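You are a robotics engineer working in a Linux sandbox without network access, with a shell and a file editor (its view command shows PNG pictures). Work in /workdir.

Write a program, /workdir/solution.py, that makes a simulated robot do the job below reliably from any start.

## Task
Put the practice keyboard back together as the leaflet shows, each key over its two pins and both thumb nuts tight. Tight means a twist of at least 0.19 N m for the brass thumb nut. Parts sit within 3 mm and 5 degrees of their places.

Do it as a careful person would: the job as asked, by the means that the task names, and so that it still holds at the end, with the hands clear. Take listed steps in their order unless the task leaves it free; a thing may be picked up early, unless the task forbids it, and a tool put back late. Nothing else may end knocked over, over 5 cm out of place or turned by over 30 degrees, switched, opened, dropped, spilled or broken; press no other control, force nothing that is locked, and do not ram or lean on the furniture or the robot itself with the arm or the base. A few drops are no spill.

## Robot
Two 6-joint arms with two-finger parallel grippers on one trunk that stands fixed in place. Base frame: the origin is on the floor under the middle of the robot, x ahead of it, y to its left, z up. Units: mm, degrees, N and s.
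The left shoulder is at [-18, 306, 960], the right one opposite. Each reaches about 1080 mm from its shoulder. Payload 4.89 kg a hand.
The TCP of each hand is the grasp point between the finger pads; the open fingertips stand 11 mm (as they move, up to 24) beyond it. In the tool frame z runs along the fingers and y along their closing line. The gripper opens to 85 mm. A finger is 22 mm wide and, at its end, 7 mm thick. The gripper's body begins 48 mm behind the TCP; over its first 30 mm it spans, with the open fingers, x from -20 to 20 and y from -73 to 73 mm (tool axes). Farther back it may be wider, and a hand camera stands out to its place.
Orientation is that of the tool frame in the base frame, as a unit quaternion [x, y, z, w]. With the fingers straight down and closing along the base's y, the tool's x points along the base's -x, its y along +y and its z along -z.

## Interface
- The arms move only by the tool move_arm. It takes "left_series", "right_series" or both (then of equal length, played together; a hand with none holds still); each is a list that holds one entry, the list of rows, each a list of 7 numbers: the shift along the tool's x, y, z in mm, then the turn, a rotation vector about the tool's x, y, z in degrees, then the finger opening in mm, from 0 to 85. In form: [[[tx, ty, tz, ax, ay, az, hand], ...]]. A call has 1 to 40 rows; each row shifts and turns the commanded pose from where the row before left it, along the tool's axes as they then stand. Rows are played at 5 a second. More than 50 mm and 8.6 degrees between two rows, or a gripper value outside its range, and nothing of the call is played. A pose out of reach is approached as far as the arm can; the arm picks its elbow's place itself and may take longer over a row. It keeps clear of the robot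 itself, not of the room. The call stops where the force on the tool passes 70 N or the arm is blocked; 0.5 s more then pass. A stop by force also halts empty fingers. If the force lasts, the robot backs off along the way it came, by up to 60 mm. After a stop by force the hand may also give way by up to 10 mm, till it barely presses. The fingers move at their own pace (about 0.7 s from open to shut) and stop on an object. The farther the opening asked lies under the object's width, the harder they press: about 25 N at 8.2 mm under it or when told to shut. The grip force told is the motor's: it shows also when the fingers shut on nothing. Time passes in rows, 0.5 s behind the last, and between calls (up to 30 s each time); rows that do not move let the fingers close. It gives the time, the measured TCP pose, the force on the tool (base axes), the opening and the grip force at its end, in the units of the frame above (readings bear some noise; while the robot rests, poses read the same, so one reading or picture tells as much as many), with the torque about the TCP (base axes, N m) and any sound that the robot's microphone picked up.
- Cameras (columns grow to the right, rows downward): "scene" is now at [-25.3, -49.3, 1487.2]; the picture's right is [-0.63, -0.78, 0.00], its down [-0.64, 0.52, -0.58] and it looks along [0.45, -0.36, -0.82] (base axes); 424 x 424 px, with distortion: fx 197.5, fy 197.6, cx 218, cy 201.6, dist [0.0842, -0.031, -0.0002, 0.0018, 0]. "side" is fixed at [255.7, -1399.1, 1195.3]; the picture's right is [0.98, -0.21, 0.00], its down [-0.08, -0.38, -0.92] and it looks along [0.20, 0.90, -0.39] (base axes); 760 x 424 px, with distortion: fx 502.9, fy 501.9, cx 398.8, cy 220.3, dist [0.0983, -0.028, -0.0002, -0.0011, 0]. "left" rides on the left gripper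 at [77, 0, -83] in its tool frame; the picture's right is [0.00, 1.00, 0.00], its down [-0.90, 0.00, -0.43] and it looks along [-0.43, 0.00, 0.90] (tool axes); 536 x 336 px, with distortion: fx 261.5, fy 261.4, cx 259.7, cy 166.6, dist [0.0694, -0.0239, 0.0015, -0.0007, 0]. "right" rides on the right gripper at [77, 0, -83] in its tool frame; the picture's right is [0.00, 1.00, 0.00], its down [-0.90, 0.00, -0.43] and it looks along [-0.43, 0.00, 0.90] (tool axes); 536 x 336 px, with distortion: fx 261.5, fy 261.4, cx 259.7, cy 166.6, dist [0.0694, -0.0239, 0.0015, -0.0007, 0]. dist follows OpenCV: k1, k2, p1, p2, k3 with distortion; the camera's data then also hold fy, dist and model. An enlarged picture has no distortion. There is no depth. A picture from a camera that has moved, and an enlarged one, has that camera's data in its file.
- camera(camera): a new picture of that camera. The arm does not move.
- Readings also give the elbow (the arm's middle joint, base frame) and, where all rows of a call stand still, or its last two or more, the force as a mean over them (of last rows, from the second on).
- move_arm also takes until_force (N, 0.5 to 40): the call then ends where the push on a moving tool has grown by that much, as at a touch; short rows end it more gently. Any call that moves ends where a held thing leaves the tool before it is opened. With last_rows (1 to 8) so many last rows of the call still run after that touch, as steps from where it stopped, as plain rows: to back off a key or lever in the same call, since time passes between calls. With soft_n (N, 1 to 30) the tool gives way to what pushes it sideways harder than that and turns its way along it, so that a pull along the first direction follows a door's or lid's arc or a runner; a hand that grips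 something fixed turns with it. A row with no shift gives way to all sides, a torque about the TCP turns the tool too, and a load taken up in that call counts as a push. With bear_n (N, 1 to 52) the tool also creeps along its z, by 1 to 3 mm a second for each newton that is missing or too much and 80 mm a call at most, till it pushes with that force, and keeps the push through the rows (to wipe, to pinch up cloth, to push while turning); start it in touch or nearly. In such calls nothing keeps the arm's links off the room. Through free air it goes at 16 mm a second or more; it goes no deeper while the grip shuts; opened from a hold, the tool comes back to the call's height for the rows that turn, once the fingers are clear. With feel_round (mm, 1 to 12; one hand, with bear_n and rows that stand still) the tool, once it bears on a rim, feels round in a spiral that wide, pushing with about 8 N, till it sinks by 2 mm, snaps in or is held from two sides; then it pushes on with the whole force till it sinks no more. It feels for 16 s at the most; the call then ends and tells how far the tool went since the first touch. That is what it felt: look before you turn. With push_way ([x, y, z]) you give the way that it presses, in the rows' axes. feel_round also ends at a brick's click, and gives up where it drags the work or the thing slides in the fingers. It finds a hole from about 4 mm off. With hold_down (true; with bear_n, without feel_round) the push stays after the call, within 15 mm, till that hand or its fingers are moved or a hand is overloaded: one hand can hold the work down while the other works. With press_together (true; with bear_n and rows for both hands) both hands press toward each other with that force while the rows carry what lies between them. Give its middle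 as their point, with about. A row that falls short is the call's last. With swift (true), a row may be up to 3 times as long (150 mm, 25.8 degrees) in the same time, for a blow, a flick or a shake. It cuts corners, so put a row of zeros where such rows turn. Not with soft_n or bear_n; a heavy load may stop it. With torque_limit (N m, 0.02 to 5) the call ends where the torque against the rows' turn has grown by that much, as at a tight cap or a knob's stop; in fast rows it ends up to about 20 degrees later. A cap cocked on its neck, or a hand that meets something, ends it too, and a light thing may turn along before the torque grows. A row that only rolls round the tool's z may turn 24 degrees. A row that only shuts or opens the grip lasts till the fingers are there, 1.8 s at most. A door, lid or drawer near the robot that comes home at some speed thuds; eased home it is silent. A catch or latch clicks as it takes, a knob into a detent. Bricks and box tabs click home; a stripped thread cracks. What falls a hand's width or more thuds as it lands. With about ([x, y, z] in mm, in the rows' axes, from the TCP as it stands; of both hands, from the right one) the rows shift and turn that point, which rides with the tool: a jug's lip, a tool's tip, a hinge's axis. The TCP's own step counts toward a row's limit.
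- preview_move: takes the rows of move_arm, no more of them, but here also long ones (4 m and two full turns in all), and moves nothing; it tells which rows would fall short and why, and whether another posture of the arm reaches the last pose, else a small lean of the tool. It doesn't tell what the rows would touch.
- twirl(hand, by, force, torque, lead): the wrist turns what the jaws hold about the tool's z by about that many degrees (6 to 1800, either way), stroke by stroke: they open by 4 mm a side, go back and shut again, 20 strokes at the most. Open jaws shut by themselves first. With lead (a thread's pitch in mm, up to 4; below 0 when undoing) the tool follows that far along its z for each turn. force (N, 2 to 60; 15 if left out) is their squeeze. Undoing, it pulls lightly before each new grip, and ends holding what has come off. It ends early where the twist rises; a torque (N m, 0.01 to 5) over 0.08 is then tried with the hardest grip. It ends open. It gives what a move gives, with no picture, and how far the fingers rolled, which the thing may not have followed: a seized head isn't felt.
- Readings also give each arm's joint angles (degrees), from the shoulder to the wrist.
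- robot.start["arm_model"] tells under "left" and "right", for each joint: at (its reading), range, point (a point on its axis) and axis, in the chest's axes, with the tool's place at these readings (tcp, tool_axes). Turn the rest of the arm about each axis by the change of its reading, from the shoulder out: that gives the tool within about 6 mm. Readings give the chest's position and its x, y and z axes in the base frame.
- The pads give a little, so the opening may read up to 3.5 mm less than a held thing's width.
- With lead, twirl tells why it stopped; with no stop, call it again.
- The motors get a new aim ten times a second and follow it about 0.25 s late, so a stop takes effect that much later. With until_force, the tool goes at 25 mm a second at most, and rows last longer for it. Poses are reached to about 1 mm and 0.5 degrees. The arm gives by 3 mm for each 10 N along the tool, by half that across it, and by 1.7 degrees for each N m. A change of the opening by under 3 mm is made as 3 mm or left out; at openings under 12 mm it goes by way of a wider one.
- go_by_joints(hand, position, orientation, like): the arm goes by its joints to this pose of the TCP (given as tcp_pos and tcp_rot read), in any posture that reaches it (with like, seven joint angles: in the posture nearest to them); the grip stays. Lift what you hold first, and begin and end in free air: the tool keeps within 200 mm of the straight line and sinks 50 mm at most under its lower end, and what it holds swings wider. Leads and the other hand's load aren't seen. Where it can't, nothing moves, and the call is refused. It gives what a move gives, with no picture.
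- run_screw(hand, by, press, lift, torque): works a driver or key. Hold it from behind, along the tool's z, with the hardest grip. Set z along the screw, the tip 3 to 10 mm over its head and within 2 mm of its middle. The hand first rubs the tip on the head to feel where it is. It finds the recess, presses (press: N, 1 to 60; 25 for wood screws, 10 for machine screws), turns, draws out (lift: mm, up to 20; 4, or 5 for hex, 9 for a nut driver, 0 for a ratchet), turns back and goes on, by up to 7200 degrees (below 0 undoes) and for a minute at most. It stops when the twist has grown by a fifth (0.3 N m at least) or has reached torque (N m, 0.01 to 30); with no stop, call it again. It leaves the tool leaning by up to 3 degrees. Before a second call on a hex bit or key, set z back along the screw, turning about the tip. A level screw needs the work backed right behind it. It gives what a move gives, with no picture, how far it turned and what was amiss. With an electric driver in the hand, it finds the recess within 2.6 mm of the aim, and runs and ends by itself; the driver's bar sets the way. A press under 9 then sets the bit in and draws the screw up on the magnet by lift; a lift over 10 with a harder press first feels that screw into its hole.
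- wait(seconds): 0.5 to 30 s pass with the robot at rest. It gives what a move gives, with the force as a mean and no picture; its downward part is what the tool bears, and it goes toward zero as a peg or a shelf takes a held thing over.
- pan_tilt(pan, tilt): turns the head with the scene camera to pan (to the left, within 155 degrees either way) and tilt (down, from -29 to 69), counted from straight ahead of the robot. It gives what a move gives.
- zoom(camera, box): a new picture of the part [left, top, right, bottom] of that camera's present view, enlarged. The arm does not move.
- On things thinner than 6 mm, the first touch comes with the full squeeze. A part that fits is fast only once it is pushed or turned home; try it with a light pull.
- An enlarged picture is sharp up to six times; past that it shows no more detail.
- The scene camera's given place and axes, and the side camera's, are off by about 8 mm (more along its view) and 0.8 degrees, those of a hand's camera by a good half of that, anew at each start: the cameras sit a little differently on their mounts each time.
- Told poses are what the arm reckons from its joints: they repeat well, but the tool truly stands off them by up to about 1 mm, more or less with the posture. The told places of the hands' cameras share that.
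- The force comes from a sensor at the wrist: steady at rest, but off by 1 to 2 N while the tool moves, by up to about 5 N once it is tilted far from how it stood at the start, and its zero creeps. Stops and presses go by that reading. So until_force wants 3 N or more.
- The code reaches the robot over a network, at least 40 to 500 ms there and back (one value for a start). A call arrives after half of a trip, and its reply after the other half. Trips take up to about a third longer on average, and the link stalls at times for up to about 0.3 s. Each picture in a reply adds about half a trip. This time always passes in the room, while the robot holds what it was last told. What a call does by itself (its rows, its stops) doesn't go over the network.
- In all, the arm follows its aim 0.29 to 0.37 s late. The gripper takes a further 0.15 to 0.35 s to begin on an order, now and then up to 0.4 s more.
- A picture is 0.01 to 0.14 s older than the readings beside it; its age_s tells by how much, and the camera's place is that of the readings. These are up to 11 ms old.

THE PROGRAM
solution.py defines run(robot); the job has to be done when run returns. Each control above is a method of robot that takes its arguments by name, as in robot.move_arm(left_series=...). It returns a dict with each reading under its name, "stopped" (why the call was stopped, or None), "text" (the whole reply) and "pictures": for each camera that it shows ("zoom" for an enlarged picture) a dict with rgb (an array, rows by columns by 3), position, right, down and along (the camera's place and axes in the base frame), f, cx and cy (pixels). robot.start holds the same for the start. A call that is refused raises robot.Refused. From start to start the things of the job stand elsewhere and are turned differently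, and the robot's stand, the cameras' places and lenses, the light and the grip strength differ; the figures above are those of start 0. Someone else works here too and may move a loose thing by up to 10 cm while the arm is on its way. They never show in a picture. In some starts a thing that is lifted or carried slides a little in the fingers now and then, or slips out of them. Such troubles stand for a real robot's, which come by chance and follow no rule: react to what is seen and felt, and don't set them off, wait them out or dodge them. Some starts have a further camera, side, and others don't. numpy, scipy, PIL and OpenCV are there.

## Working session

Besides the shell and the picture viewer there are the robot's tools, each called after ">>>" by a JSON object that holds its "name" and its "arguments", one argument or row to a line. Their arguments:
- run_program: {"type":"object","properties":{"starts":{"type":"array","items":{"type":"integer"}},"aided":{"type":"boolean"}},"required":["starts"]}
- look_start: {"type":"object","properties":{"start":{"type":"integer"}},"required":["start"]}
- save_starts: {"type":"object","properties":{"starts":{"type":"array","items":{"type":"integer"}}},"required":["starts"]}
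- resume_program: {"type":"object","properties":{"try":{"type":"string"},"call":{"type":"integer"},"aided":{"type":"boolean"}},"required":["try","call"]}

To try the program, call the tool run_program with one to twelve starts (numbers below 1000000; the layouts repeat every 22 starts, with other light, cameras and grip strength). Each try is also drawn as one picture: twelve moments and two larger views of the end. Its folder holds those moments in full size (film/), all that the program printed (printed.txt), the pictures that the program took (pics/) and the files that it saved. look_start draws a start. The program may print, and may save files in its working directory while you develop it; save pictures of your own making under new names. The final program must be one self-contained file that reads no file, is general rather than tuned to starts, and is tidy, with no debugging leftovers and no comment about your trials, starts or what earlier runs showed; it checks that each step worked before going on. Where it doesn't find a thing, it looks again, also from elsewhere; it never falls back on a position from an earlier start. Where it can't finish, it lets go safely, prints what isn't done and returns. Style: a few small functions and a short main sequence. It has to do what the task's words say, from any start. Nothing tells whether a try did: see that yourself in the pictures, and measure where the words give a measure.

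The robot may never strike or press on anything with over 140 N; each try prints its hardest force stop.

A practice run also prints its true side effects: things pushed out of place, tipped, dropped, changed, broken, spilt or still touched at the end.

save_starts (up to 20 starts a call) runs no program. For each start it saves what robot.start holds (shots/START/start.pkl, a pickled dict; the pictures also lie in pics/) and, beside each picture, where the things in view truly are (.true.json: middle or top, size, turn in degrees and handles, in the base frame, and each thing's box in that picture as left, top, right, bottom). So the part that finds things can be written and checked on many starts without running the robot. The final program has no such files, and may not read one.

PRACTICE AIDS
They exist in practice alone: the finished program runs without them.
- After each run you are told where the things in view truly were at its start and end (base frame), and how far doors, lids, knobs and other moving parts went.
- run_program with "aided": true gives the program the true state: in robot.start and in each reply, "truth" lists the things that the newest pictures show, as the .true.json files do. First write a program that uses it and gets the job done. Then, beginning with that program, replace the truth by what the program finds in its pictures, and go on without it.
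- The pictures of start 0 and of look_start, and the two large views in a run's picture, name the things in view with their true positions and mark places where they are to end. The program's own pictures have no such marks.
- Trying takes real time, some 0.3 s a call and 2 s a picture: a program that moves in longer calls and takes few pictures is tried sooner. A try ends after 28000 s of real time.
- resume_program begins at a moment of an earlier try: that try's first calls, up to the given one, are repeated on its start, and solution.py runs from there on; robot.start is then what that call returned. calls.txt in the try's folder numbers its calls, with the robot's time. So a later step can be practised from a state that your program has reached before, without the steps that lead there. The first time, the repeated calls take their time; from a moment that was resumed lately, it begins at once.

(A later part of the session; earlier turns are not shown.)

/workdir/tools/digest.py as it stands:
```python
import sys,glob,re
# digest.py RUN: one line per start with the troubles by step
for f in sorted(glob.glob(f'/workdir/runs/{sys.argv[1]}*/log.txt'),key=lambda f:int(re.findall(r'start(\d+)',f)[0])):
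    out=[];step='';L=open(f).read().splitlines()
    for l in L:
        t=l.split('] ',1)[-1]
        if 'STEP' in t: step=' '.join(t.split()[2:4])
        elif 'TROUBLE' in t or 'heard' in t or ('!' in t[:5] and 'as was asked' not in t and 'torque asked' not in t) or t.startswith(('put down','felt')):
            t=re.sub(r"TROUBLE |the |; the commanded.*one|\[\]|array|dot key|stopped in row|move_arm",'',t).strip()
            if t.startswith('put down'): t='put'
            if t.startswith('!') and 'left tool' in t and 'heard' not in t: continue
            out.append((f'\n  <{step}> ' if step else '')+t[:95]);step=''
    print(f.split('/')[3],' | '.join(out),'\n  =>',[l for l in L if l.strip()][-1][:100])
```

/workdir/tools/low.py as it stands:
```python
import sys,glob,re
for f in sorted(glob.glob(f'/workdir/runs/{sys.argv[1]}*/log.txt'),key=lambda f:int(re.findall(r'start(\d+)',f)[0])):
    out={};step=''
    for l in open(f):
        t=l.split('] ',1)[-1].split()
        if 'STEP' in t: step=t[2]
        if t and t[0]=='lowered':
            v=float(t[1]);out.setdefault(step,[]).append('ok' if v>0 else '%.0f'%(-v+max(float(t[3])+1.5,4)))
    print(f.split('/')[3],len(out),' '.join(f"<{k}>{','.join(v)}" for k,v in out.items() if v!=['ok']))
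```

>>> {"name": "run_program", "arguments": {
  "starts": [44,45,46,47,50,53,56,57,58,61]
}}

```text
start 44: the program ran to its end; ended at 1446 s after 552 calls; force stops 0; side effects: none; picture: runs/021_start44/film.png
truly, at the start (base frame, mm): key frame middle [479.0, -527.0, 798.0], turned -90.0 degrees; red dot key middle [386.0, -235.0, 769.0], turned -90.0 degrees; black key middle [374.0, -707.0, 775.0], turned -90.0 degrees; orange dot key middle [661.0, -280.0, 769.0], turned 85.0 degrees; black key middle [374.0, -755.0, 775.0], turned -90.0 degrees; yellow dot key middle [387.0, -123.0, 769.0], turned -90.0 degrees; green dot key middle [333.0, -406.0, 769.0], turned -175.0 degrees; black key middle [374.0, -803.0, 775.0], turned -90.0 degrees; teal dot key middle [576.0, -236.0, 769.0], turned -90.0 degrees; black key middle [374.0, -851.0, 775.0], turned -90.0 degrees; blue dot key middle [386.0, -179.0, 769.0], turned -90.0 degrees; black key middle [374.0, -899.0, 775.0], turned -90.0 degrees; purple dot key middle [576.0, -348.0, 769.0], turned -90.0 degrees; wide red dot key middle [386.0, -291.0, 769.0], turned -90.0 degrees; contact strip middle [482.0, -876.0, 764.0], turned 100.0 degrees; cheek block middle [576.0, -180.0, 776.0], turned -90.0 degrees
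truly, at the end (base frame, mm): key frame middle [479.0, -527.0, 798.0], turned -90.0 degrees; red dot key middle [480.0, -444.0, 799.0], turned -90.0 degrees; black key middle [505.0, -454.0, 805.0], turned -89.0 degrees; orange dot key middle [481.0, -468.0, 799.0], turned -90.0 degrees; black key middle [505.0, -482.0, 805.0], turned -90.0 degrees; yellow dot key middle [481.0, -491.0, 799.0], turned -90.0 degrees; green dot key middle [481.0, -515.0, 799.0], turned -91.0 degrees; black key middle [504.0, -551.0, 805.0], turned -91.0 degrees; teal dot key middle [480.0, -538.0, 799.0], turned -90.0 degrees; black key middle [506.0, -577.0, 805.0], turned -90.0 degrees; blue dot key middle [481.0, -562.0, 799.0], turned -90.0 degrees; black key middle [505.0, -523.0, 805.0], turned -90.0 degrees; purple dot key middle [480.0, -586.0, 799.0], turned -90.0 degrees; wide red dot key middle [481.0, -609.0, 799.0], turned -90.0 degrees; contact strip middle [494.0, -527.0, 782.0], turned 90.0 degrees; cheek block middle [481.0, -420.0, 794.0], turned -90.0 degrees

start 45: the program ran to its end; ended at 1365 s after 815 calls; force stops 0; side effects: none; picture: runs/021_start45/film.png
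truly, at the start (base frame, mm): key frame middle [677.0, -75.0, 798.0], turned 54.0 degrees; red dot key middle [423.0, 129.0, 769.0], turned -45.0 degrees; black key middle [758.0, -225.0, 775.0], turned -42.0 degrees; orange dot key middle [597.0, 223.0, 769.0], turned -45.0 degrees; black key middle [783.0, -247.0, 775.0], turned -45.0 degrees; yellow dot key middle [317.0, 200.0, 769.0], turned 119.0 degrees; green dot key middle [502.0, 49.0, 769.0], turned -45.0 degrees; black key middle [817.0, -281.0, 775.0], turned -45.0 degrees; teal dot key middle [557.0, 263.0, 769.0], turned -45.0 degrees; black key middle [850.0, -315.0, 775.0], turned -45.0 degrees; blue dot key middle [383.0, 168.0, 769.0], turned -45.0 degrees; black key middle [884.0, -349.0, 775.0], turned -45.0 degrees; purple dot key middle [636.0, 184.0, 769.0], turned -45.0 degrees; wide red dot key middle [462.0, 89.0, 769.0], turned -45.0 degrees; contact strip middle [912.0, -205.0, 764.0], turned -45.0 degrees; cheek block middle [570.0, 369.0, 776.0], turned 128.0 degrees
truly, at the end (base frame, mm): key frame middle [676.0, -76.0, 798.0], turned 54.0 degrees; red dot key middle [627.0, -141.0, 799.0], turned 53.0 degrees; black key middle [758.0, -225.0, 775.0], turned -42.0 degrees; orange dot key middle [640.0, -122.0, 799.0], turned 54.0 degrees; black key middle [653.0, -63.0, 805.0], turned 54.0 degrees; yellow dot key middle [654.0, -103.0, 799.0], turned 54.0 degrees; green dot key middle [667.0, -84.0, 799.0], turned 54.0 degrees; black key middle [629.0, -96.0, 805.0], turned 54.0 degrees; teal dot key middle [682.0, -65.0, 799.0], turned 54.0 degrees; black key middle [613.0, -119.0, 805.0], turned 53.0 degrees; blue dot key middle [695.0, -46.0, 799.0], turned 54.0 degrees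; black key middle [554.0, -12.0, 775.0], turned 135.0 degrees; purple dot key middle [709.0, -27.0, 799.0], turned 54.0 degrees; wide red dot key middle [723.0, -8.0, 799.0], turned 53.0 degrees; contact strip middle [665.0, -67.0, 782.0], turned 54.0 degrees; cheek block middle [570.0, 369.0, 776.0], turned 128.0 degrees

start 46: the program ran to its end; ended at 1730 s after 819 calls; force stops 0; side effects: none; picture: runs/021_start46/film.png
truly, at the start (base frame, mm): key frame middle [672.0, -135.0, 798.0], turned -58.0 degrees; red dot key middle [423.0, 58.0, 769.0], turned -45.0 degrees; black key middle [749.0, -284.0, 775.0], turned -45.0 degrees; orange dot key middle [612.0, 176.0, 769.0], turned -41.0 degrees; black key middle [783.0, -318.0, 775.0], turned -45.0 degrees; yellow dot key middle [344.0, 137.0, 769.0], turned -45.0 degrees; green dot key middle [491.0, -50.0, 769.0], turned -35.0 degrees; black key middle [817.0, -352.0, 775.0], turned -45.0 degrees; teal dot key middle [557.0, 192.0, 769.0], turned -45.0 degrees; black key middle [850.0, -386.0, 775.0], turned -45.0 degrees; blue dot key middle [383.0, 98.0, 769.0], turned -45.0 degrees; black key middle [884.0, -420.0, 775.0], turned -45.0 degrees; purple dot key middle [636.0, 113.0, 769.0], turned -45.0 degrees; wide red dot key middle [462.0, 18.0, 769.0], turned -45.0 degrees; contact strip middle [912.0, -276.0, 764.0], turned -45.0 degrees; cheek block middle [518.0, 232.0, 776.0], turned -45.0 degrees
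truly, at the end (base frame, mm): key frame middle [672.0, -135.0, 798.0], turned -58.0 degrees; red dot key middle [631.0, -64.0, 799.0], turned -59.0 degrees; black key middle [706.0, -141.0, 805.0], turned -59.0 degrees; orange dot key middle [643.0, -84.0, 799.0], turned -59.0 degrees; black key middle [671.0, -82.0, 805.0], turned -59.0 degrees; yellow dot key middle [656.0, -104.0, 799.0], turned -59.0 degrees; green dot key middle [668.0, -124.0, 799.0], turned -59.0 degrees; black key middle [656.0, -59.0, 805.0], turned -59.0 degrees; teal dot key middle [680.0, -143.0, 799.0], turned -58.0 degrees; black key middle [693.0, -118.0, 805.0], turned -59.0 degrees; blue dot key middle [693.0, -163.0, 799.0], turned -58.0 degrees; black key middle [721.0, -164.0, 805.0], turned -58.0 degrees; purple dot key middle [705.0, -183.0, 799.0], turned -59.0 degrees; wide red dot key middle [717.0, -204.0, 799.0], turned -58.0 degrees; contact strip middle [685.0, -127.0, 782.0], turned -58.0 degrees; cheek block middle [620.0, -43.0, 794.0], turned -58.0 degrees

start 47: the program ran to its end; ended at 1934 s after 1145 calls; force stops 0; side effects: keys black3 is still touched; picture: runs/021_start47/film.png
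truly, at the start (base frame, mm): key frame middle [512.0, -629.0, 798.0], turned -97.0 degrees; red dot key middle [283.0, -626.0, 769.0], turned 16.0 degrees; black key middle [340.0, -780.0, 775.0], turned -68.0 degrees; orange dot key middle [638.0, -407.0, 768.0], turned 98.0 degrees; black key middle [365.0, -852.0, 775.0], turned -101.0 degrees; yellow dot key middle [326.0, -222.0, 769.0], turned -108.0 degrees; green dot key middle [345.0, -579.0, 769.0], turned -3.0 degrees; black key middle [329.0, -926.0, 775.0], turned -90.0 degrees; teal dot key middle [530.0, -358.0, 769.0], turned -90.0 degrees; black key middle [329.0, -974.0, 775.0], turned -90.0 degrees; blue dot key middle [340.0, -302.0, 769.0], turned -90.0 degrees; black key middle [329.0, -1022.0, 775.0], turned -90.0 degrees; purple dot key middle [530.0, -470.0, 769.0], turned -90.0 degrees; wide red dot key middle [340.0, -414.0, 769.0], turned -90.0 degrees; contact strip middle [453.0, -974.0, 764.0], turned -82.0 degrees; cheek block middle [618.0, -303.0, 776.0], turned -96.0 degrees
truly, at the end (base frame, mm): key frame middle [512.0, -629.0, 798.0], turned -97.0 degrees; red dot key middle [525.0, -547.0, 799.0], turned -97.0 degrees; black key middle [340.0, -780.0, 775.0], turned -68.0 degrees; orange dot key middle [520.0, -571.0, 799.0], turned -98.0 degrees; black key middle [542.0, -587.0, 805.0], turned -97.0 degrees; yellow dot key middle [519.0, -593.0, 799.0], turned -97.0 degrees; green dot key middle [516.0, -617.0, 799.0], turned -97.0 degrees; black key middle [547.0, -560.0, 805.0], turned -97.0 degrees; teal dot key middle [513.0, -640.0, 799.0], turned -97.0 degrees; black key middle [543.0, -587.0, 837.0], turned -98.0 degrees; blue dot key middle [510.0, -663.0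, 799.0], turned -97.0 degrees; black key middle [329.0, -1022.0, 775.0], turned -90.0 degrees; purple dot key middle [508.0, -688.0, 799.0], turned -97.0 degrees; wide red dot key middle [503.0, -711.0, 799.0], turned -97.0 degrees; contact strip middle [527.0, -630.0, 782.0], turned -97.0 degrees; cheek block middle [618.0, -303.0, 776.0], turned -96.0 degrees

start 50: the program ran to its end; ended at 1278 s after 570 calls; force stops 0; side effects: none; picture: runs/021_start50/film.png
truly, at the start (base frame, mm): key frame middle [483.0, -600.0, 798.0], turned -90.0 degrees; red dot key middle [390.0, -308.0, 769.0], turned -90.0 degrees; black key middle [379.0, -780.0, 775.0], turned -90.0 degrees; orange dot key middle [653.0, -362.0, 769.0], turned -91.0 degrees; black key middle [399.0, -824.0, 775.0], turned -106.0 degrees; yellow dot key middle [390.0, -196.0, 769.0], turned -90.0 degrees; green dot key middle [390.0, -420.0, 769.0], turned -90.0 degrees; black key middle [379.0, -876.0, 775.0], turned -90.0 degrees; teal dot key middle [580.0, -308.0, 769.0], turned -90.0 degrees; black key middle [379.0, -924.0, 775.0], turned -90.0 degrees; blue dot key middle [390.0, -252.0, 769.0], turned -90.0 degrees; black key middle [379.0, -972.0, 775.0], turned -90.0 degrees; purple dot key middle [580.0, -420.0, 769.0], turned -90.0 degrees; wide red dot key middle [390.0, -364.0, 769.0], turned -90.0 degrees; contact strip middle [498.0, -881.0, 764.0], turned -84.0 degrees; cheek block middle [580.0, -252.0, 776.0], turned -90.0 degrees
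truly, at the end (base frame, mm): key frame middle [483.0, -599.0, 798.0], turned -90.0 degrees; red dot key middle [485.0, -518.0, 799.0], turned -90.0 degrees; black key middle [509.0, -650.0, 805.0], turned -90.0 degrees; orange dot key middle [485.0, -541.0, 799.0], turned -90.0 degrees; black key middle [510.0, -623.0, 805.0], turned -90.0 degrees; yellow dot key middle [485.0, -565.0, 799.0], turned -90.0 degrees; green dot key middle [486.0, -588.0, 799.0], turned -90.0 degrees; black key middle [510.0, -596.0, 805.0], turned -90.0 degrees; teal dot key middle [485.0, -612.0, 799.0], turned -90.0 degrees; black key middle [510.0, -555.0, 805.0], turned -90.0 degrees; blue dot key middle [486.0, -634.0, 799.0], turned -90.0 degrees; black key middle [508.0, -527.0, 805.0], turned -90.0 degrees; purple dot key middle [486.0, -658.0, 799.0], turned -90.0 degrees; wide red dot key middle [485.0, -682.0, 799.0], turned -90.0 degrees; contact strip middle [498.0, -599.0, 782.0], turned -90.0 degrees; cheek block middle [486.0, -493.0, 794.0], turned -90.0 degrees

start 53: the program ran to its end; ended at 1836 s after 783 calls; force stops 0; side effects: none; picture: runs/021_start53/film.png
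truly, at the start (base frame, mm): key frame middle [680.0, -147.0, 798.0], turned -50.0 degrees; red dot key middle [494.0, 58.0, 769.0], turned -45.0 degrees; black key middle [819.0, -284.0, 775.0], turned -45.0 degrees; orange dot key middle [668.0, 153.0, 769.0], turned -45.0 degrees; black key middle [853.0, -318.0, 775.0], turned -45.0 degrees; yellow dot key middle [414.0, 137.0, 769.0], turned -45.0 degrees; green dot key middle [573.0, -21.0, 769.0], turned -45.0 degrees; black key middle [884.0, -343.0, 775.0], turned 123.0 degrees; teal dot key middle [384.0, 181.0, 760.0], turned 46.0 degrees; black key middle [921.0, -386.0, 775.0], turned -45.0 degrees; blue dot key middle [454.0, 98.0, 769.0], turned -45.0 degrees; black key middle [996.0, -427.0, 775.0], turned -120.0 degrees; purple dot key middle [707.0, 113.0, 769.0], turned -45.0 degrees; wide red dot key middle [533.0, 18.0, 769.0], turned -45.0 degrees; contact strip middle [1104.0, -208.0, 764.0], turned -50.0 degrees; cheek block middle [588.0, 232.0, 776.0], turned -45.0 degrees
truly, at the end (base frame, mm): key frame middle [678.0, -148.0, 798.0], turned -49.0 degrees; red dot key middle [625.0, -86.0, 799.0], turned -48.0 degrees; black key middle [648.0, -77.0, 805.0], turned -48.0 degrees; orange dot key middle [640.0, -104.0, 799.0], turned -48.0 degrees; black key middle [732.0, -169.0, 805.0], turned -49.0 degrees; yellow dot key middle [657.0, -121.0, 799.0], turned -48.0 degrees; green dot key middle [673.0, -138.0, 799.0], turned -49.0 degrees; black key middle [714.0, -148.0, 805.0], turned -49.0 degrees; teal dot key middle [688.0, -156.0, 799.0], turned -49.0 degrees; black key middle [696.0, -128.0, 805.0], turned -49.0 degrees; blue dot key middle [703.0, -173.0, 799.0],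 turned -49.0 degrees; black key middle [668.0, -97.0, 805.0], turned -49.0 degrees; purple dot key middle [719.0, -191.0, 799.0], turned -48.0 degrees; wide red dot key middle [735.0, -209.0, 799.0], turned -48.0 degrees; contact strip middle [690.0, -139.0, 782.0], turned -49.0 degrees; cheek block middle [609.0, -67.0, 794.0], turned -48.0 degrees

start 56: the program ran to its end; ended at 1993 s after 965 calls; force stops 0; side effects: keys nut1 is still touched; picture: runs/021_start56/film.png
truly, at the start (base frame, mm): key frame middle [656.0, -133.0, 798.0], turned -129.0 degrees; red dot key middle [458.0, 23.0, 769.0], turned -45.0 degrees; black key middle [806.0, -268.0, 775.0], turned -51.0 degrees; orange dot key middle [632.0, 117.0, 769.0], turned -45.0 degrees; black key middle [836.0, -335.0, 775.0], turned 149.0 degrees; yellow dot key middle [379.0, 102.0, 769.0], turned -45.0 degrees; green dot key middle [537.0, -57.0, 769.0], turned -45.0 degrees; black key middle [852.0, -387.0, 775.0], turned -45.0 degrees; teal dot key middle [593.0, 157.0, 769.0], turned -45.0 degrees; black key middle [886.0, -421.0, 775.0], turned -45.0 degrees; blue dot key middle [419.0, 62.0, 769.0], turned -45.0 degrees; black key middle [905.0, -518.0, 775.0], turned 95.0 degrees; purple dot key middle [717.0, 151.0, 769.0], turned -44.0 degrees; wide red dot key middle [498.0, -17.0, 769.0], turned -45.0 degrees; contact strip middle [957.0, -182.0, 764.0], turned -88.0 degrees; cheek block middle [549.0, 235.0, 776.0], turned -59.0 degrees
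truly, at the end (base frame, mm): key frame middle [650.0, -121.0, 798.0], turned -131.0 degrees; red dot key middle [704.0, -60.0, 799.0], turned -131.0 degrees; black key middle [698.0, -104.0, 805.0], turned -131.0 degrees; orange dot key middle [689.0, -78.0, 799.0], turned -131.0 degrees; black key middle [636.0, -176.0, 805.0], turned -131.0 degrees; yellow dot key middle [674.0, -95.0, 799.0], turned -131.0 degrees; green dot key middle [659.0, -113.0, 799.0], turned -131.0 degrees; black key middle [653.0, -156.0, 805.0], turned -131.0 degrees; teal dot key middle [643.0, -131.0, 799.0], turned -132.0 degrees; black key middle [671.0, -135.0, 805.0], turned -131.0 degrees; blue dot key middle [628.0, -149.0, 799.0], turned -131.0 degrees; black key middle [716.0, -82.0, 805.0], turned -131.0 degrees; purple dot key middle [614.0, -167.0, 799.0], turned -131.0 degrees; wide red dot key middle [598.0, -184.0, 799.0], turned -131.0 degrees; contact strip middle [661.0, -131.0, 782.0], turned 49.0 degrees; cheek block middle [583.0, -203.0, 794.0], turned -131.0 degrees

start 57: the program ran to its end; ended at 1817 s after 705 calls; force stops 0; side effects: none; picture: runs/021_start57/film.png
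truly, at the start (base frame, mm): key frame middle [689.0, -119.0, 798.0], turned -134.0 degrees; red dot key middle [423.0, 129.0, 769.0], turned -45.0 degrees; black key middle [749.0, -213.0, 775.0], turned -45.0 degrees; orange dot key middle [597.0, 223.0, 769.0], turned -45.0 degrees; black key middle [802.0, -229.0, 775.0], turned 157.0 degrees; yellow dot key middle [344.0, 208.0, 769.0], turned -45.0 degrees; green dot key middle [524.0, -25.0, 769.0], turned -71.0 degrees; black key middle [817.0, -281.0, 775.0], turned -45.0 degrees; teal dot key middle [557.0, 263.0, 769.0], turned -45.0 degrees; black key middle [850.0, -315.0, 775.0], turned -45.0 degrees; blue dot key middle [383.0, 168.0, 769.0], turned -45.0 degrees; black key middle [884.0, -349.0, 775.0], turned -45.0 degrees; purple dot key middle [636.0, 184.0, 769.0], turned -45.0 degrees; wide red dot key middle [489.0, 74.0, 769.0], turned 134.0 degrees; contact strip middle [748.0, -341.0, 761.0], turned 135.0 degrees; cheek block middle [631.0, 373.0, 767.0], turned -133.0 degrees
truly, at the end (base frame, mm): key frame middle [689.0, -118.0, 798.0], turned -134.0 degrees; red dot key middle [748.0, -61.0, 799.0], turned -134.0 degrees; black key middle [671.0, -172.0, 805.0], turned -135.0 degrees; orange dot key middle [731.0, -78.0, 799.0], turned -134.0 degrees; black key middle [709.0, -134.0, 805.0], turned -134.0 degrees; yellow dot key middle [715.0, -95.0, 799.0], turned -134.0 degrees; green dot key middle [698.0, -112.0, 799.0], turned -134.0 degrees; black key middle [691.0, -152.0, 805.0], turned -134.0 degrees; teal dot key middle [682.0, -128.0, 799.0], turned -134.0 degrees; black key middle [738.0, -104.0, 805.0], turned -134.0 degrees; blue dot key middle [666.0, -145.0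, 799.0], turned -134.0 degrees; black key middle [758.0, -84.0, 805.0], turned -135.0 degrees; purple dot key middle [649.0, -162.0, 799.0], turned -134.0 degrees; wide red dot key middle [633.0, -179.0, 799.0], turned -134.0 degrees; contact strip middle [700.0, -129.0, 782.0], turned -134.0 degrees; cheek block middle [616.0, -196.0, 794.0], turned -134.0 degrees

start 58: the program ran to its end; ended at 2112 s after 989 calls; force stops 0; side effects: none; picture: runs/021_start58/film.png
truly, at the start (base frame, mm): key frame middle [662.0, -11.0, 798.0], turned 35.0 degrees; red dot key middle [423.0, 129.0, 769.0], turned -45.0 degrees; black key middle [706.0, -151.0, 775.0], turned 139.0 degrees; orange dot key middle [597.0, 223.0, 769.0], turned -45.0 degrees; black key middle [780.0, -229.0, 775.0], turned 92.0 degrees; yellow dot key middle [288.0, 233.0, 761.0], turned -168.0 degrees; green dot key middle [502.0, 49.0, 769.0], turned -45.0 degrees; black key middle [817.0, -281.0, 775.0], turned -45.0 degrees; teal dot key middle [557.0, 263.0, 769.0], turned -45.0 degrees; black key middle [850.0, -315.0, 775.0], turned -45.0 degrees; blue dot key middle [383.0, 168.0, 769.0], turned -45.0 degrees; black key middle [884.0, -349.0, 775.0], turned -45.0 degrees; purple dot key middle [636.0, 184.0, 769.0], turned -45.0 degrees; wide red dot key middle [462.0, 89.0, 769.0], turned -45.0 degrees; contact strip middle [974.0, -279.0, 764.0], turned 124.0 degrees; cheek block middle [518.0, 303.0, 776.0], turned -45.0 degrees
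truly, at the end (base frame, mm): key frame middle [652.0, -15.0, 798.0], turned 37.0 degrees; red dot key middle [585.0, -64.0, 799.0], turned 37.0 degrees; black key middle [634.0, 4.0, 805.0], turned 37.0 degrees; orange dot key middle [605.0, -49.0, 799.0], turned 37.0 degrees; black key middle [677.0, 36.0, 805.0], turned 37.0 degrees; yellow dot key middle [623.0, -34.0, 799.0], turned 37.0 degrees; green dot key middle [642.0, -20.0, 799.0], turned 37.0 degrees; black key middle [656.0, 19.0, 805.0], turned 37.0 degrees; teal dot key middle [660.0, -6.0, 799.0], turned 37.0 degrees; black key middle [579.0, -39.0, 805.0], turned 37.0 degrees; blue dot key middle [679.0, 8.0, 799.0], turned 37.0 degrees; black key middle [601.0, -21.0, 805.0], turned 37.0 degrees; purple dot key middle [698.0, 23.0, 799.0], turned 37.0 degrees; wide red dot key middle [716.0, 36.0, 799.0], turned 37.0 degrees; contact strip middle [643.0, -3.0, 782.0], turned -144.0 degrees; cheek block middle [566.0, -77.0, 794.0], turned 37.0 degrees

start 61: the program ran to its end; ended at 717 s after 406 calls; force stops 0; side effects: keys black4 is still touched; picture: runs/021_start61/film.png
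truly, at the start (base frame, mm): key frame middle [433.0, -550.0, 798.0], turned -90.0 degrees; red dot key middle [340.0, -258.0, 769.0], turned -90.0 degrees; black key middle [309.0, -731.0, 775.0], turned 88.0 degrees; orange dot key middle [530.0, -314.0, 769.0], turned -90.0 degrees; black key middle [329.0, -778.0, 775.0], turned -90.0 degrees; yellow dot key middle [340.0, -146.0, 769.0], turned -90.0 degrees; green dot key middle [340.0, -370.0, 769.0], turned -90.0 degrees; black key middle [329.0, -826.0, 775.0], turned -90.0 degrees; teal dot key middle [530.0, -258.0, 769.0], turned -90.0 degrees; black key middle [329.0, -874.0, 775.0], turned -90.0 degrees; blue dot key middle [340.0, -202.0, 769.0], turned -90.0 degrees; black key middle [401.0, -1022.0, 756.0], turned 94.0 degrees; purple dot key middle [530.0, -370.0, 769.0], turned -90.0 degrees; wide red dot key middle [340.0, -314.0, 769.0], turned -90.0 degrees; contact strip middle [450.0, -840.0, 764.0], turned -90.0 degrees; cheek block middle [530.0, -202.0, 776.0], turned -90.0 degrees
truly, at the end (base frame, mm): key frame middle [433.0, -550.0, 798.0], turned -90.0 degrees; red dot key middle [436.0, -468.0, 799.0], turned -90.0 degrees; black key middle [459.0, -506.0, 805.0], turned -90.0 degrees; orange dot key middle [435.0, -492.0, 799.0], turned -90.0 degrees; black key middle [460.0, -574.0, 805.0], turned -90.0 degrees; yellow dot key middle [434.0, -514.0, 799.0], turned -89.0 degrees; green dot key middle [435.0, -538.0, 799.0], turned -90.0 degrees; black key middle [459.0, -477.0, 805.0], turned -89.0 degrees; teal dot key middle [436.0, -562.0, 799.0], turned -90.0 degrees; black key middle [459.0, -546.0, 805.0], turned -90.0 degrees; blue dot key middle [435.0, -585.0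, 799.0], turned -90.0 degrees; black key middle [322.0, -366.0, 889.0], turned 108.0 degrees; purple dot key middle [436.0, -608.0, 799.0], turned -90.0 degrees; wide red dot key middle [435.0, -633.0, 799.0], turned -90.0 degrees; contact strip middle [448.0, -550.0, 782.0], turned -90.0 degrees; cheek block middle [530.0, -202.0, 776.0], turned -90.0 degrees
```

```bash
cd /workdir; python tools/low.py 021; python tools/digest.py 021 | cut -c1-420
```

```text
021_start44 19 <11>18,17,ok
021_start45 12 <9>18,ok <11>ok,26,29,ok,ok,ok,23,ok,ok,27,26,25,29,28,7,ok,ok,ok
021_start46 19 <11>21,23,ok <12>23,ok <13>22,22,ok <16>8,19,26,26,27,ok
021_start47 11 <10>ok,ok,29,32,32,32,31,32,31,32,32,32,32,31,32,32,32,32,32,32,32,31,31,32,32,32,32,31,32,32,32,32,32,31,31,32,32,32,32,32,32,32,32,32,32,32,32,32,32,32,31,30,31
021_start50 19 <16>25,ok
021_start53 19 <12>21,21,ok <13>22,21,ok <15>7,ok <17>7
021_start56 19 <9>ok,ok <11>20,20,20,24,21,21,21,21,ok <12>23,21,23,24,23,6,ok <14>58,35,34,45,57,ok
021_start57 19 <11>21,ok <17>8
021_start58 19 <7>20,ok <14>7,ok <16>ok,ok <17>ok,ok,7,7,7,ok,9,ok
021_start61 13 
021_start44  
  => [552|1446|2419] DONE
021_start45 
  <11 black> black key does not go over its pins [([ -4.54,  28.05, 107.9 ])] | put | black key was not found | black key was not found | black key was not found | black key was not found 
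  => <run_path>.Trouble: the step failed too often
021_start46 
  <15 cheek> put | 
  <17 thumb> put | 
  <18 thumb> put | 
  <19 tighten> keyboard is not where it was | keyboard is not where it was | keyboard is not where it was | keyboard is not where it was | keyboard is not where it was | keyboard is not where it was | keyboard is not where it was | keyboard is not where it was | keyboard is not where it was | keyboard is not where it was 
  => SystemError: dev time limit
021_start47 
  <2 orange> right arm was  6 (right hand): held thing left tool [([-234.01,   94.1 ,  136.4 ])] | right arm was  6 (right hand): held thing left tool [([-252.48,   82.83,  127.56])] | put | 
  <4 green> right arm was  5 (right hand): held thing left tool [([ -36.75, -176.77,  132.4 ])] | 
  <10 black> black key does not go over its pins [([-45.91,  28.92, 104.35])] | put | black key does not go over its pins [([-45.5 ,  30.18, 106.9 ])] | put | black key does not go over its pins [([-45.35,  31.05, 104.86])] | put | black key does not go over its pins [([-44.21,  30.36, 105.  ])] | put | black key does not go over its pins [([-45.63,  29.36, 106.14])] | put | black key does not go over its pins [([-44
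  => SystemError: dev time limit
021_start50 
  <6 blue> fingers missed blue 
  => [570|1278|2206] DONE
021_start53 
  <0 contact> put | put | 
  <5 teal> put | 
  <17 thumb> !   3 (right hand): it sank and bears again, or is held from two sides; commanded pos | felt 5.5 | 
  <18 thumb> put | 
  <19 tighten> keyboard is not where it was | 
  <19 tighten> keyboard is not where it was | keyboard is not where it was | keyboard is not where it was | keyboard is not where it was | keyboard is not where it was | keyboard is not where it was 
  => SystemError: dev time limit
021_start56 
  <0 contact> put | 
  <11 black> black key does not go over its pins [([ -3.47,  29.64, 105.05])] | put | 
  <12 black> black key does not go over its pins [([ 22.19,  28.01, 108.52])] | put | 
  <16 rail> rail is no longer where it was | put | 
  <18 thumb> put | right arm was  5 (right hand): held thing left tool [([115.92, 351.4 , 114.73])] | keyboard is not where it was [([106.08,  70.44, 113.29])] | put | keyboard is not where it was [([105.31,  72.39, 118.38])] | put | keyboard is not where it was [([104.41,  72.06, 116.68])] | put | keyboard is not where it was [([104.9 ,  71.93, 116.08])] | put | keyboard is not where it was [([104.4 ,  72.56, 117.08
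  => SystemError: dev time limit
021_start57 
  <14 cheek> keyboard is not where it was [([-104.44,    9.16,  140.62])] | put | 
  <15 cheek> left arm was  6 (left hand): held thing left tool [([-313.06, -385.  ,  139.37])] | 
  <17 thumb> put | put | fingers missed thumb nut | !   3 (right hand): it sank and bears again, or is held from two sides; commanded pos | felt 4.7 | 
  <18 thumb> put 
  => [705|1817|3036] DONE
021_start58 
  <3 yellow> put | 
  <13 black> black key was not found | 
  <17 thumb> put | !   3 (right hand): it sank and bears again, or is held from two sides; commanded pos | felt 5.7 | !   3 (right hand): it sank and bears again, or is held from two sides; commanded pos | felt 5.6 | !   3 (right hand): it sank and bears again, or is held from two sides; commanded pos | felt 4.8 | !   3 (right hand): it sank and bears again, or is held from two sides; commanded pos | felt 3.5 | 
  <18 thumb> put | 
  <19 tighten> keyboard is not where it was | keyboard is not where it was | keyboard is not where it was | keyboard is not where it was | keyboard is not where it was | keyboard is not where it was | keyboard is not where it was 
  => SystemError: dev time limit
021_start61 
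  <13 black> left arm was short of its goal [([-154.58, -101.25,  127.19])] | left arm was short of its goal [([-154.58, -101.24,  130.09])] | left arm was short of its goal [([-154.58, -101.34,  129.99])] | left arm was short of its goal [([-154.58, -101.34,  129.99])] | left arm was short of its goal [([-154.68, -101.34,  129.99])] | left arm was short of its goal [([-154.58, -101.34,  129.99])] | left arm was shor
  => <run_path>.Trouble: the step failed too often
```

```bash
cd /workdir; for s in 46 53; do echo == $s; grep -A200 "STEP 19" runs/021_start$s/log.txt | grep -v TROUBLE | cut -c1-110 | head -26; done; echo == 56; grep "frame\|seek" runs/021_start56/log.txt | tail -8 | cut -c1-100; echo; for s in 44 50 57; do grep -A200 "STEP 19" runs/021_start$s/log.txt | grep frame | awk '{printf "%s ", $3}'; echo; done
```

```text
== 46
[707|1211|1622] === STEP 19 tighten #198
[710|1215|1625]    frame 0.61 [-0.37  0.21  0.49 -0.02  0.11  0.12]
[710|1215|1625]   nut 0.65 [-105.9    71.99   64.72    0.      0.      0.  ] #199
[712|1270|1774] TWIRL 800.0 [ 0.29  0.05  2.48  0.55  0.81 79.73]
[716|1276|1779]    frame 0.58 [ 1.21  0.28 -1.16  0.07 -0.37  0.21]
[716|1276|1779]   nut 0.66 [-106.     71.96   64.23    0.      0.     -0.  ] #200
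[718|1332|1941] TWIRL 800.0 [ 1.13  0.09  5.26  1.13 -0.17 79.75]
[722|1338|1946]    frame 0.54 [ 0.37  0.23 -0.53  0.1  -0.24  0.22]
[729|1346|1956] seek 0.61 [-0.71  0.02 -0.54 -0.24  0.13 -0.38] #201
[729|1346|1995] seek 0.61 [-0.7   0.02 -0.52 -0.24  0.15 -0.37] #202
[729|1346|2182] seek 0.61 [-0.71  0.02 -0.55 -0.25  0.13 -0.39] #203
[732|1380|2207]    frame 0.54 [ 0.1   0.42 -0.32  0.07 -0.2   0.08]
[739|1389|2220] seek 0.6 [-0.8  -0.01 -0.6  -0.29  0.16 -0.35] #204
[739|1389|2269] seek 0.6 [-0.8  -0.01 -0.59 -0.3   0.16 -0.35] #205
[739|1389|2403] seek 0.6 [-0.8  -0.01 -0.6  -0.29  0.15 -0.36] #206
[742|1423|2428]    frame 0.54 [ 0.48  0.4  -0.51  0.14 -0.3   0.25]
[749|1432|2438] seek 0.61 [-0.8   0.1  -0.7  -0.24  0.19 -0.34] #207
[749|1432|2475] seek 0.61 [-0.8   0.1  -0.7  -0.24  0.19 -0.34] #208
[749|1432|2643] seek 0.61 [-0.8   0.1  -0.69 -0.25  0.19 -0.34] #209
[752|1466|2667]    frame 0.53 [ 0.3   0.45 -0.38  0.13 -0.3   0.15]
[759|1474|2679] seek 0.61 [-0.83  0.31 -0.86 -0.23  0.11 -0.41] #210
[759|1474|2770] seek 0.61 [-0.83  0.31 -0.86 -0.23  0.11 -0.41] #211
[759|1474|3040] seek 0.61 [-0.83  0.31 -0.86 -0.22  0.11 -0.41] #212
[762|1508|3067]    frame 0.53 [ 0.45  0.36 -0.42  0.13 -0.28  0.27]
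[769|1517|3081] seek 0.6 [-0.89  0.02 -0.33 -0.24  0.22 -0.35] #213
[769|1517|3173] seek 0.6 [-0.89  0.01 -0.33 -0.24  0.21 -0.35] #214
== 53
[677|1261|1658] === STEP 19 tighten #167
[680|1265|1661]    frame 0.62 [ 0.85  0.59 -0.25  0.06 -0.25 -0.08]
[680|1265|1661]   nut 0.7 [-105.76   71.97   65.22    0.     -0.      0.  ] #168
[682|1320|1801] TWIRL 800.0 [-0.16 -0.67  5.09  0.53 -0.36 80.19]
[686|1325|1806]    frame 0.59 [ 0.7   0.15 -0.24  0.15 -0.25  0.27]
[686|1325|1806]   nut 0.71 [-105.82   72.1    64.04    0.     -0.      0.  ] #169
[688|1380|1956] TWIRL 800.0 [ 0.69  0.01  4.56  0.73  0.07 79.95]
[692|1386|1961]    frame 0.56 [-0.21  0.18  0.32  0.06  0.05 -0.25]
[699|1394|1971] seek 0.6 [-1.39 -0.11 -0.59 -0.38  0.34 -0.29] #170
[699|1394|2010] seek 0.6 [-1.39 -0.1  -0.6  -0.37  0.33 -0.29] #171
[699|1394|2235] seek 0.6 [-1.4  -0.1  -0.61 -0.38  0.34 -0.3 ] #172
[702|1427|2259]    frame 0.57 [-0.48  0.26  0.36  0.07  0.11 -0.25]
[702|1427|2259]   nut 0.7 [-105.86   71.81   61.06    0.     -0.      0.  ] #173
[704|1478|2437]    ! twirl the twist at the wrist rose to the torque asked for []
[704|1478|2437] TWIRL 589.0 [ 1.37 -0.08  2.46 -0.08 -0.84 -1.4 ]
[708|1482|2440]    frame 0.57 [-0.05 -0.25 -0.2   0.05  0.04  0.11]
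[708|1482|2440]   nut 0.65 [-105.89   71.85   59.84    0.     -0.      0.  ] #174
[710|1496|2488]    ! twirl the twist at the wrist rose to the torque asked for []
[710|1496|2488] TWIRL 1.0 [ 0.66 -0.23  1.24 -0.31 -0.52  1.57]
[710|1496|2488] === STEP 19 tighten #175
[714|1500|2492]    frame 0.62 [-1.03 -0.07 -0.68 -0.05  0.19 -0.09]
[714|1500|2492]   nut 0.64 [106.3   71.95  65.53   0.    -0.    -0.  ] #176
[716|1556|2652] TWIRL 800.0 [ 1.   -0.46  4.69  0.3  -0.55 80.24]
[720|1561|2657]    frame 0.55 [-0.43 -0.12 -0.01 -0.    0.11 -0.02]
[727|1569|2671] seek 0.58 [-0.1  -0.58  0.4  -0.35  0.18  0.12] #177
[727|1569|2793] seek 0.58 [-0.1  -0.59  0.44 -0.33  0.18  0.12] #178
== 56
[936|1917|4649]    frame 0.36 [-4.2   4.73  0.95 -0.2  -0.22 -1.86]
[942|1925|4664] seek 0.61 [ -6.   -12.74  -1.58  -0.46   0.2   -1.96] #243
[942|1925|4732] seek 0.62 [ -5.99 -12.74  -1.58  -0.45   0.2   -1.96] #244
[942|1925|4994] seek 0.61 [ -6.   -12.73  -1.55  -0.45   0.21  -1.96] #245
[959|1985|5069]    frame 0.35 [-3.83  4.88  1.02 -0.19 -0.31 -1.45]
[965|1993|5086] seek 0.6 [ -6.13 -12.65  -1.36  -0.49   0.27  -2.01] #249
[965|1993|5186] seek 0.6 [ -6.13 -12.65  -1.36  -0.49   0.27  -2.01] #250
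[965|1993|5427] seek 0.6 [ -6.13 -12.65  -1.36  -0.48   0.28  -2.01] #251

0.64 0.59 0.57 0.56 0.7 0.63 0.6 0.61 
0.74 0.72 0.69 0.68 0.78 0.71 0.68 0.67 
0.73 0.7 0.67 0.66 0.71 0.68 0.64 0.62 
```

```bash
cd /workdir; grep -A60 "STEP 18" runs/021_start56/log.txt | cut -c1-130 | head -22; echo; grep -A230 "STEP 16" runs/021_start58/log.txt | grep -v "miss\|held\|  !" | awk '/frame/{if ($4+0>1.2||$4+0<-1.2||$5+0>1.2||$5+0<-1.2||$0~/\[ ?-?[2-9]\./) print; next}{print}' | cut -c1-130 | head -60
```

```text
[717|1391|2176] === STEP 18 thumb nut #190
[721|1397|2182] close 0.8 thumb nut [ 0.36 -0.74  0.56 -2.61 -0.73 -0.  ] at [418. -33.   6.] 0 #191
[724|1404|2188] pregrasp right (0, 9, 180, 15, 0, 0) 14 0.57 [-0.15 -1.03 -0.1  -0.14  0.01  0.  ] #192
[726|1408|2191]    down [ 0.9  -0.04  0.33 -0.17  0.13  0.22]
[727|1409|2193]    closed 25.3 [-0.59  0.18 -0.67]
[730|1418|2206] put down [ 0.15  0.43 -0.1  -0.02 -0.36 -0.18] [ 320. -140.    6.]
[736|1429|2215] close 0.8 thumb nut [ 0.35 -0.6   0.83  1.15 -1.17 -0.  ] at [ 320. -141.    7.] 0 #193
[739|1433|2219] pregrasp right (0, 9, 180, 0, 0, 0) 14 0.56 [-0.51 -0.52  0.06 -0.1   0.04 -0.  ] #194
[741|1436|2222]    down [-0.09  0.85  0.3  -0.12 -0.21 -0.09]
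[742|1438|2224]    closed 25.6 [-1.4   0.13  0.53]
[743|1440|2226]    ! move_arm stopped in row 5 (right hand): the held thing left the tool; the commanded pose is now the measured 
[743|1440|2226] TROUBLE the right arm was stopped in row 5 (right hand): the held thing left the tool; the commanded pose is now t
[750|1450|2238] seek 0.69 [ 0.18  0.06 -0.11 -0.03 -0.1  -0.04] #195
[754|1457|2246] close 0.1 thumb nut [ 7.39  5.94 -0.72  1.92  0.38 -0.01] at [ 311. -137.    6.] 0 #196
[760|1464|2254] stock 19 sought 1 #197
[764|1470|2259] close 0.67 thumb nut [ 0.12  0.98 -0.74  1.73 -1.09  0.  ] at [ 312. -101.    5.] 0 #198
[767|1474|2263] pregrasp right (0, 9, 180, 0, 0, 0) 14 0.58 [-0.56 -0.61 -0.06 -0.13  0.02  0.  ] #199
[769|1478|2266]    down [ 0.09  0.35 -0.28  0.09 -0.18 -0.16]
[770|1479|2268]    closed 24.3 [-0.49  0.11  0.17]
[773|1484|2276]    held 0.43 0.43 [ 0.02 -0.92 -0.   -0.01 -0.   -0.  ] #200
[773|1484|2276]    frame 0.64 [-0.26 -0.22  0.56 -0.08  0.41  0.16]
[773|1484|2276]    miss [ 0.43  0.59 11.5 ]

[557|1168|1452] === STEP 16 rail #132
[563|1183|1465] close 0.98 rail [-0.4   0.09  0.7   0.05  2.8   0.06] at [295.  73.   5.] 0 #133
[566|1189|1470] pregrasp right (40, 9, 180, -10, 0, 0) 14 0.8 [-0.54 -0.26 -0.04 -0.07  0.02 -0.02] #134
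[568|1193|1472]    down [-0.55  0.08  0.03  0.04  0.18 -0.16]
[569|1195|1474]    closed 22.0 [-0.41 -0.05  0.33]
[581|1215|1499] lowered 1.4 drop 3.5 [-1.3 -0.2  0.1]
[587|1224|1507] seated 0.74 [-1.32 -0.6  -1.68  0.57  0.09 -0.24] [1.8  0.77 2.86] #140
[591|1232|1513] close 0.8 rail [-0.38  0.84  0.71  0.02  1.09 -0.06] at [-94. -12.  58.] 0 #141
[596|1246|1523] pregrasp left (40, 5.5, 180, 0, 0, 0) 14 0.78 [-0.23  0.12  0.07 -0.06 -0.01  0.07] #142
[598|1251|1526]    down [-0.44 -0.24  0.57  0.35 -0.01 -0.13]
[599|1252|1530]    closed 22.0 [-0.09 -0.63  1.69]
[611|1271|1564] lowered 3.2 drop 0.5 [ 0.2 -0.7  2.5]
[617|1280|1575] seated 0.8 [ 0.03  0.24 -0.89  0.32  0.34  0.01] [0.12 0.24 1.61] #148
[617|1280|1575] === STEP 17 thumb nut #149
[623|1296|1590] close 0.8 thumb nut [-0.12 -0.11  0.82  0.51 -0.32  0.  ] at [193. 161.   6.] 0 #150
[626|1301|1594] pregrasp right (0, 9, 180, -30, 0, 0) 14 0.62 [-0.05 -0.41 -0.41  0.04  0.02 -0.  ] #151
[628|1306|1597]    down [-0.82  0.51 -0.53  0.34 -0.19 -0.12]
[629|1308|1599]    closed 24.1 [-0.64  0.73  0.34]
[632|1318|1613] put down [ 0.7   0.37 -0.7  -0.19  0.04 -0.28] [160.   0.   6.]
[638|1328|1621] close 0.74 thumb nut [ 1.35  1.76 -0.19 -0.01 -1.29 -0.  ] at [158.  -1.   6.] 0 #152
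[641|1333|1625] pregrasp right (0, 9, 180, 0, 0, 0) 14 0.55 [-0.41  0.38 -0.12 -0.04  0.02  0.  ] #153
[643|1338|1628]    down [-0.61 -0.24 -0.2   0.26 -0.2  -0.04]
[644|1340|1629]    closed 24.1 [-0.44 -0.25  0.25]
[662|1364|1666] lowered 1.8 drop 2.5 [-0.6 -0.4 -0.1]
[668|1372|1677] seated 0.76 [ 0.   -1.33  1.82  1.49 -0.24 -0.  ] [0.05 1.65 2.16] #162
[672|1379|1682] close 0.76 thumb nut [ 0.83  0.33 -1.79 -2.14 -1.3   0.03] at [-112. -116.   77.] 0 #163
[675|1383|1686] pregrasp right (0, 9, 180, 0, 0, 0) 14 0.62 [-0.18  0.08 -0.54 -0.07 -0.01 -0.  ] #164
[677|1388|1689]    down [-0.18 -0.2   0.35 -0.09 -0.13 -0.34]
[678|1390|1694]    closed 24.1 [-0.69  0.13  0.7 ]
[692|1408|1727] lowered 1.7 drop 2.5 [-0.9  0.4  0.2]
[698|1416|1737] seated 0.76 [-0.63 -1.15  2.61  0.43 -0.25  0.  ] [0.68 1.24 2.72] #171
[702|1423|1743] close 0.76 thumb nut [ 1.13  1.02 -2.61 -1.15 -1.13 -0.  ] at [-113. -117.   77.] 0 #172
[705|1427|1746] pregrasp right (0, 9, 180, 0, 0, 0) 14 0.64 [-0.21 -0.34 -0.52 -0.06  0.02 -0.  ] #173
[707|1432|1749]    down [-0.43 -0.33 -0.2   0.07 -0.06  0.04]
[708|1434|1753]    closed 24.1 [-0.76  0.11  0.95]
[718|1447|1778] lowered -2.7 drop 2.5 [-0.3 -0.1  0.5]
[719|1452|1801] felt 5.7
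[725|1460|1812] seated 0.76 [-0.87 -0.75  2.02  0.64 -0.27 -0.  ] [0.93 0.88 2.18] #178
[729|1467|1817] close 0.74 thumb nut [ 1.09  0.96 -2.44 -1.44 -1.29  0.  ] at [-113. -119.   77.] 0 #179
[732|1472|1821] pregrasp right (0, 9, 180, 0, 0, 0) 14 0.63 [-0.21 -0.08 -0.62 -0.07  0.03 -0.  ] #180
[734|1476|1824]    down [-0.36  0.08  0.44  0.08  0.11 -0.12]
[735|1478|1828]    closed 24.1 [-0.22 -0.43  0.44]
[749|1495|1860] lowered -3.0 drop 2.5 [-0.1 -0.2  0.5]
[750|1500|1884] felt 5.6
[756|1508|1894] seated 0.77 [-0.9  -0.79  2.25  0.32 -0.31 -0.  ] [0.96 0.86 2.35] #187
[760|1516|1900] close 0.74 thumb nut [ 1.18  1.06 -2.91 -0.44 -1.35  0.  ] at [-114. -121.   77.] 0 #188
[763|1520|1904] pregrasp right (0, 9, 180, 0, 0, 0) 14 0.65 [-0.25 -0.37 -0.15 -0.08  0.04  0.  ] #189
[765|1525|1907]    down [-0.82 -0.39  0.47  0.02  0.07 -0.06]
[766|1526|1911]    closed 24.1 [-0.51  0.05 -0.03]
[774|1537|1934] lowered -2.8 drop 2.5 [-1.1  0.7 -0.7]
[775|1542|1961] felt 4.8
[781|1551|1975] seated 0.75 [-0.83 -0.68  2.06  0.55 -0.29  0.  ] [0.89 0.8  2.2 ] #193
[785|1558|1982] close 0.76 thumb nut [ 1.17  0.82 -2.57 -1.23 -1.37 -0.  ] at [-113. -123.   77.] 0 #194
[788|1562|1986] pregrasp right (0, 9, 180, 0, 0, 0) 14 0.63 [-0.08 -0.23 -0.33 -0.08  0.04 -0.  ] #195
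[790|1567|1990]    down [-0.27  0.04  0.26  0.07 -0.1  -0.12]
[791|1569|1996]    closed 24.1 [-0.44 -0.49  0.29]
[803|1584|2028] lowered 1.3 drop 2.5 [1.5 3.2 0.9]
[809|1592|2043] seated 0.77 [-0.8  -0.53  2.27  0.41 -0.25 -0.  ] [0.85 0.62 2.38] #201
[813|1599|2049] close 0.75 thumb nut [ 1.05  1.09 -2.84 -1.07 -0.91  0.  ] at [-114. -125.   77.] 0 #202
[816|1603|2053] pregrasp right (0, 9, 180, 0, 0, 0) 14 0.64 [-0.23 -0.25 -0.32 -0.1   0.04 -0.  ] #203
```

```bash
cd /workdir; grep -A60 "STEP 18" runs/021_start56/log.txt | cut -c1-130 | sed -n '23,40p'; cat > tools/seats.py <<'EOF'
import sys,glob,re,numpy as np
np.set_printoptions(precision=2,suppress=True,linewidth=190)
R={}
for f in glob.glob(f'/workdir/runs/{sys.argv[1]}*/log.txt'):
    L=[l.split('] ',1)[-1] for l in open(f)]
    for a,b in zip(L,L[1:]):
        if a.startswith('seated') and 'STEP' in b:
            R.setdefault(int(b.split()[2])-1,[]).append([float(x) for x in re.findall(r'-?\d+\.\d*',a)][:7])
for k in sorted(R): a=np.array(R[k]);print(k,len(a),'min %.2f'%a[:,0].min(),a[:,1:].mean(0),a[:,1:].std(0))
EOF
python tools/seats.py 021
```

```text
[775|1485|2279]    held 0.45 0.45 [ 0.14 -0.49 -0.   -0.   -0.   -0.  ] #201
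[775|1485|2279]    frame 0.65 [-0.2   0.03  0.03 -0.01  0.1  -0.1 ]
[775|1485|2279]    miss [0.2  0.64 0.3 ]
[777|1487|2283]    held 0.46 0.47 [-0.42 -0.26  0.    0.04 -0.01 -0.  ] #202
[777|1487|2283]    frame 0.65 [ 0.05  0.2  -0.04 -0.04  0.1   0.06]
[777|1487|2283]    miss [0.32 0.1  0.51]
[778|1489|2288] lowered 0.8 drop 2.5 [-1.1 -0.5 -0.1]
[784|1497|2298]    frame 0.68 [ 0.44  0.04 -0.13  0.19 -0.47 -0.09]
[784|1497|2298] seated 0.62 [-0.2  -0.45 -3.23  0.41  0.55 -0.  ] [0.2  0.53 3.38] #203
[788|1502|2304] close 0.66 thumb nut [ 0.08 -0.57  0.53 -0.52  0.83 -0.  ] at [  40. -162.   76.] 0 #204
[791|1506|2308] pregrasp right (0, 9, 180, 0, 0, 0) 14 0.58 [-0.31 -0.06 -0.72  0.02  0.04  0.  ] #205
[793|1510|2311]    down [ 0.42 -0.31  0.91  0.06 -0.02 -0.01]
[794|1511|2316]    closed 23.9 [-0.91 -0.33  0.1 ]
[797|1514|2339]    held 0.45 0.45 [ 0.06 -1.21 -0.   -0.    0.    0.  ] #206
[797|1514|2339]    frame 0.3 [-3.3   0.63 -0.57  0.02  0.04 -0.6 ]
[797|1514|2339] TROUBLE the keyboard is not where it was [array([106.08,  70.44, 113.29])]
[804|1522|2388] seek 0.61 [ -5.98 -12.57  -1.51  -0.43   0.19  -1.95] #207
[804|1522|2415] seek 0.61 [ -5.99 -12.57  -1.52  -0.43   0.2   -1.95] #208
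0 10 min 0.69 [-0.13  0.    0.13 -0.    0.09  0.  ] [0.35 0.53 0.24 0.2  0.46 0.21]
1 10 min 0.74 [-0.08  0.28 -0.36 -0.2   0.68 -0.03] [0.51 0.74 0.41 0.14 0.46 0.19]
2 10 min 0.72 [-0.03  0.2  -0.3  -0.03  0.08  0.05] [0.41 0.35 0.31 0.11 0.44 0.22]
3 10 min 0.70 [ 0.1   0.06 -0.35 -0.05 -0.04  0.14] [0.3  0.4  0.28 0.11 0.18 0.24]
4 10 min 0.71 [ 0.57  0.43 -0.3  -0.11 -0.29 -0.3 ] [0.46 0.44 0.21 0.13 0.36 0.18]
5 10 min 0.74 [ 0.19  0.02 -0.23 -0.05 -0.23 -0.05] [0.28 0.46 0.24 0.21 0.28 0.26]
6 10 min 0.75 [ 0.14  0.23 -0.26 -0.12 -0.27  0.26] [0.41 0.49 0.29 0.15 0.26 0.3 ]
7 10 min 0.72 [ 0.43  0.48 -0.25 -0.2  -0.59  0.18] [0.48 0.46 0.39 0.15 0.48 0.27]
8 10 min 0.80 [ 0.49  0.15 -0.29 -0.06  0.1  -0.02] [0.54 0.3  0.29 0.09 0.35 0.23]
9 10 min 0.58 [ 0.44 -0.18 -0.83  0.09 -0.57 -0.02] [0.59 0.46 0.55 0.59 0.7  0.26]
10 9 min 0.57 [ 0.28 -0.18 -0.57 -0.09 -0.22  0.07] [0.67 0.56 0.94 0.71 1.05 0.31]
11 8 min 0.56 [-0.45  0.13 -0.83  0.09  0.98 -0.05] [0.35 0.36 0.44 0.5  0.44 0.18]
12 8 min 0.59 [ 0.07 -0.26 -0.77  0.06  0.52  0.13] [0.42 0.59 0.71 0.26 0.59 0.11]
13 7 min 0.55 [-0.39  0.02 -0.6  -0.19  0.79  0.  ] [0.59 0.58 0.78 0.43 0.51 0.33]
14 7 min 0.76 [-0.04 -0.01 -0.42 -0.33 -0.24  0.09] [0.5  0.55 0.74 0.36 0.22 0.12]
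15 7 min 0.75 [ 0.13 -0.29 -0.79 -0.12  0.3  -0.07] [0.69 0.42 0.38 0.42 0.59 0.23]
16 7 min 0.74 [-0.3  -0.16 -0.79  0.02 -0.04 -0.04] [0.39 0.51 0.46 0.15 0.52 0.15]
17 7 min 0.63 [ 0.17 -0.23 -0.46  1.44  0.18  0.  ] [0.29 0.41 0.63 0.92 0.43 0.  ]
18 6 min 0.64 [-0.03 -0.3  -0.55  1.4  -0.48  0.  ] [0.18 0.42 0.57 1.07 0.23 0.  ]
```

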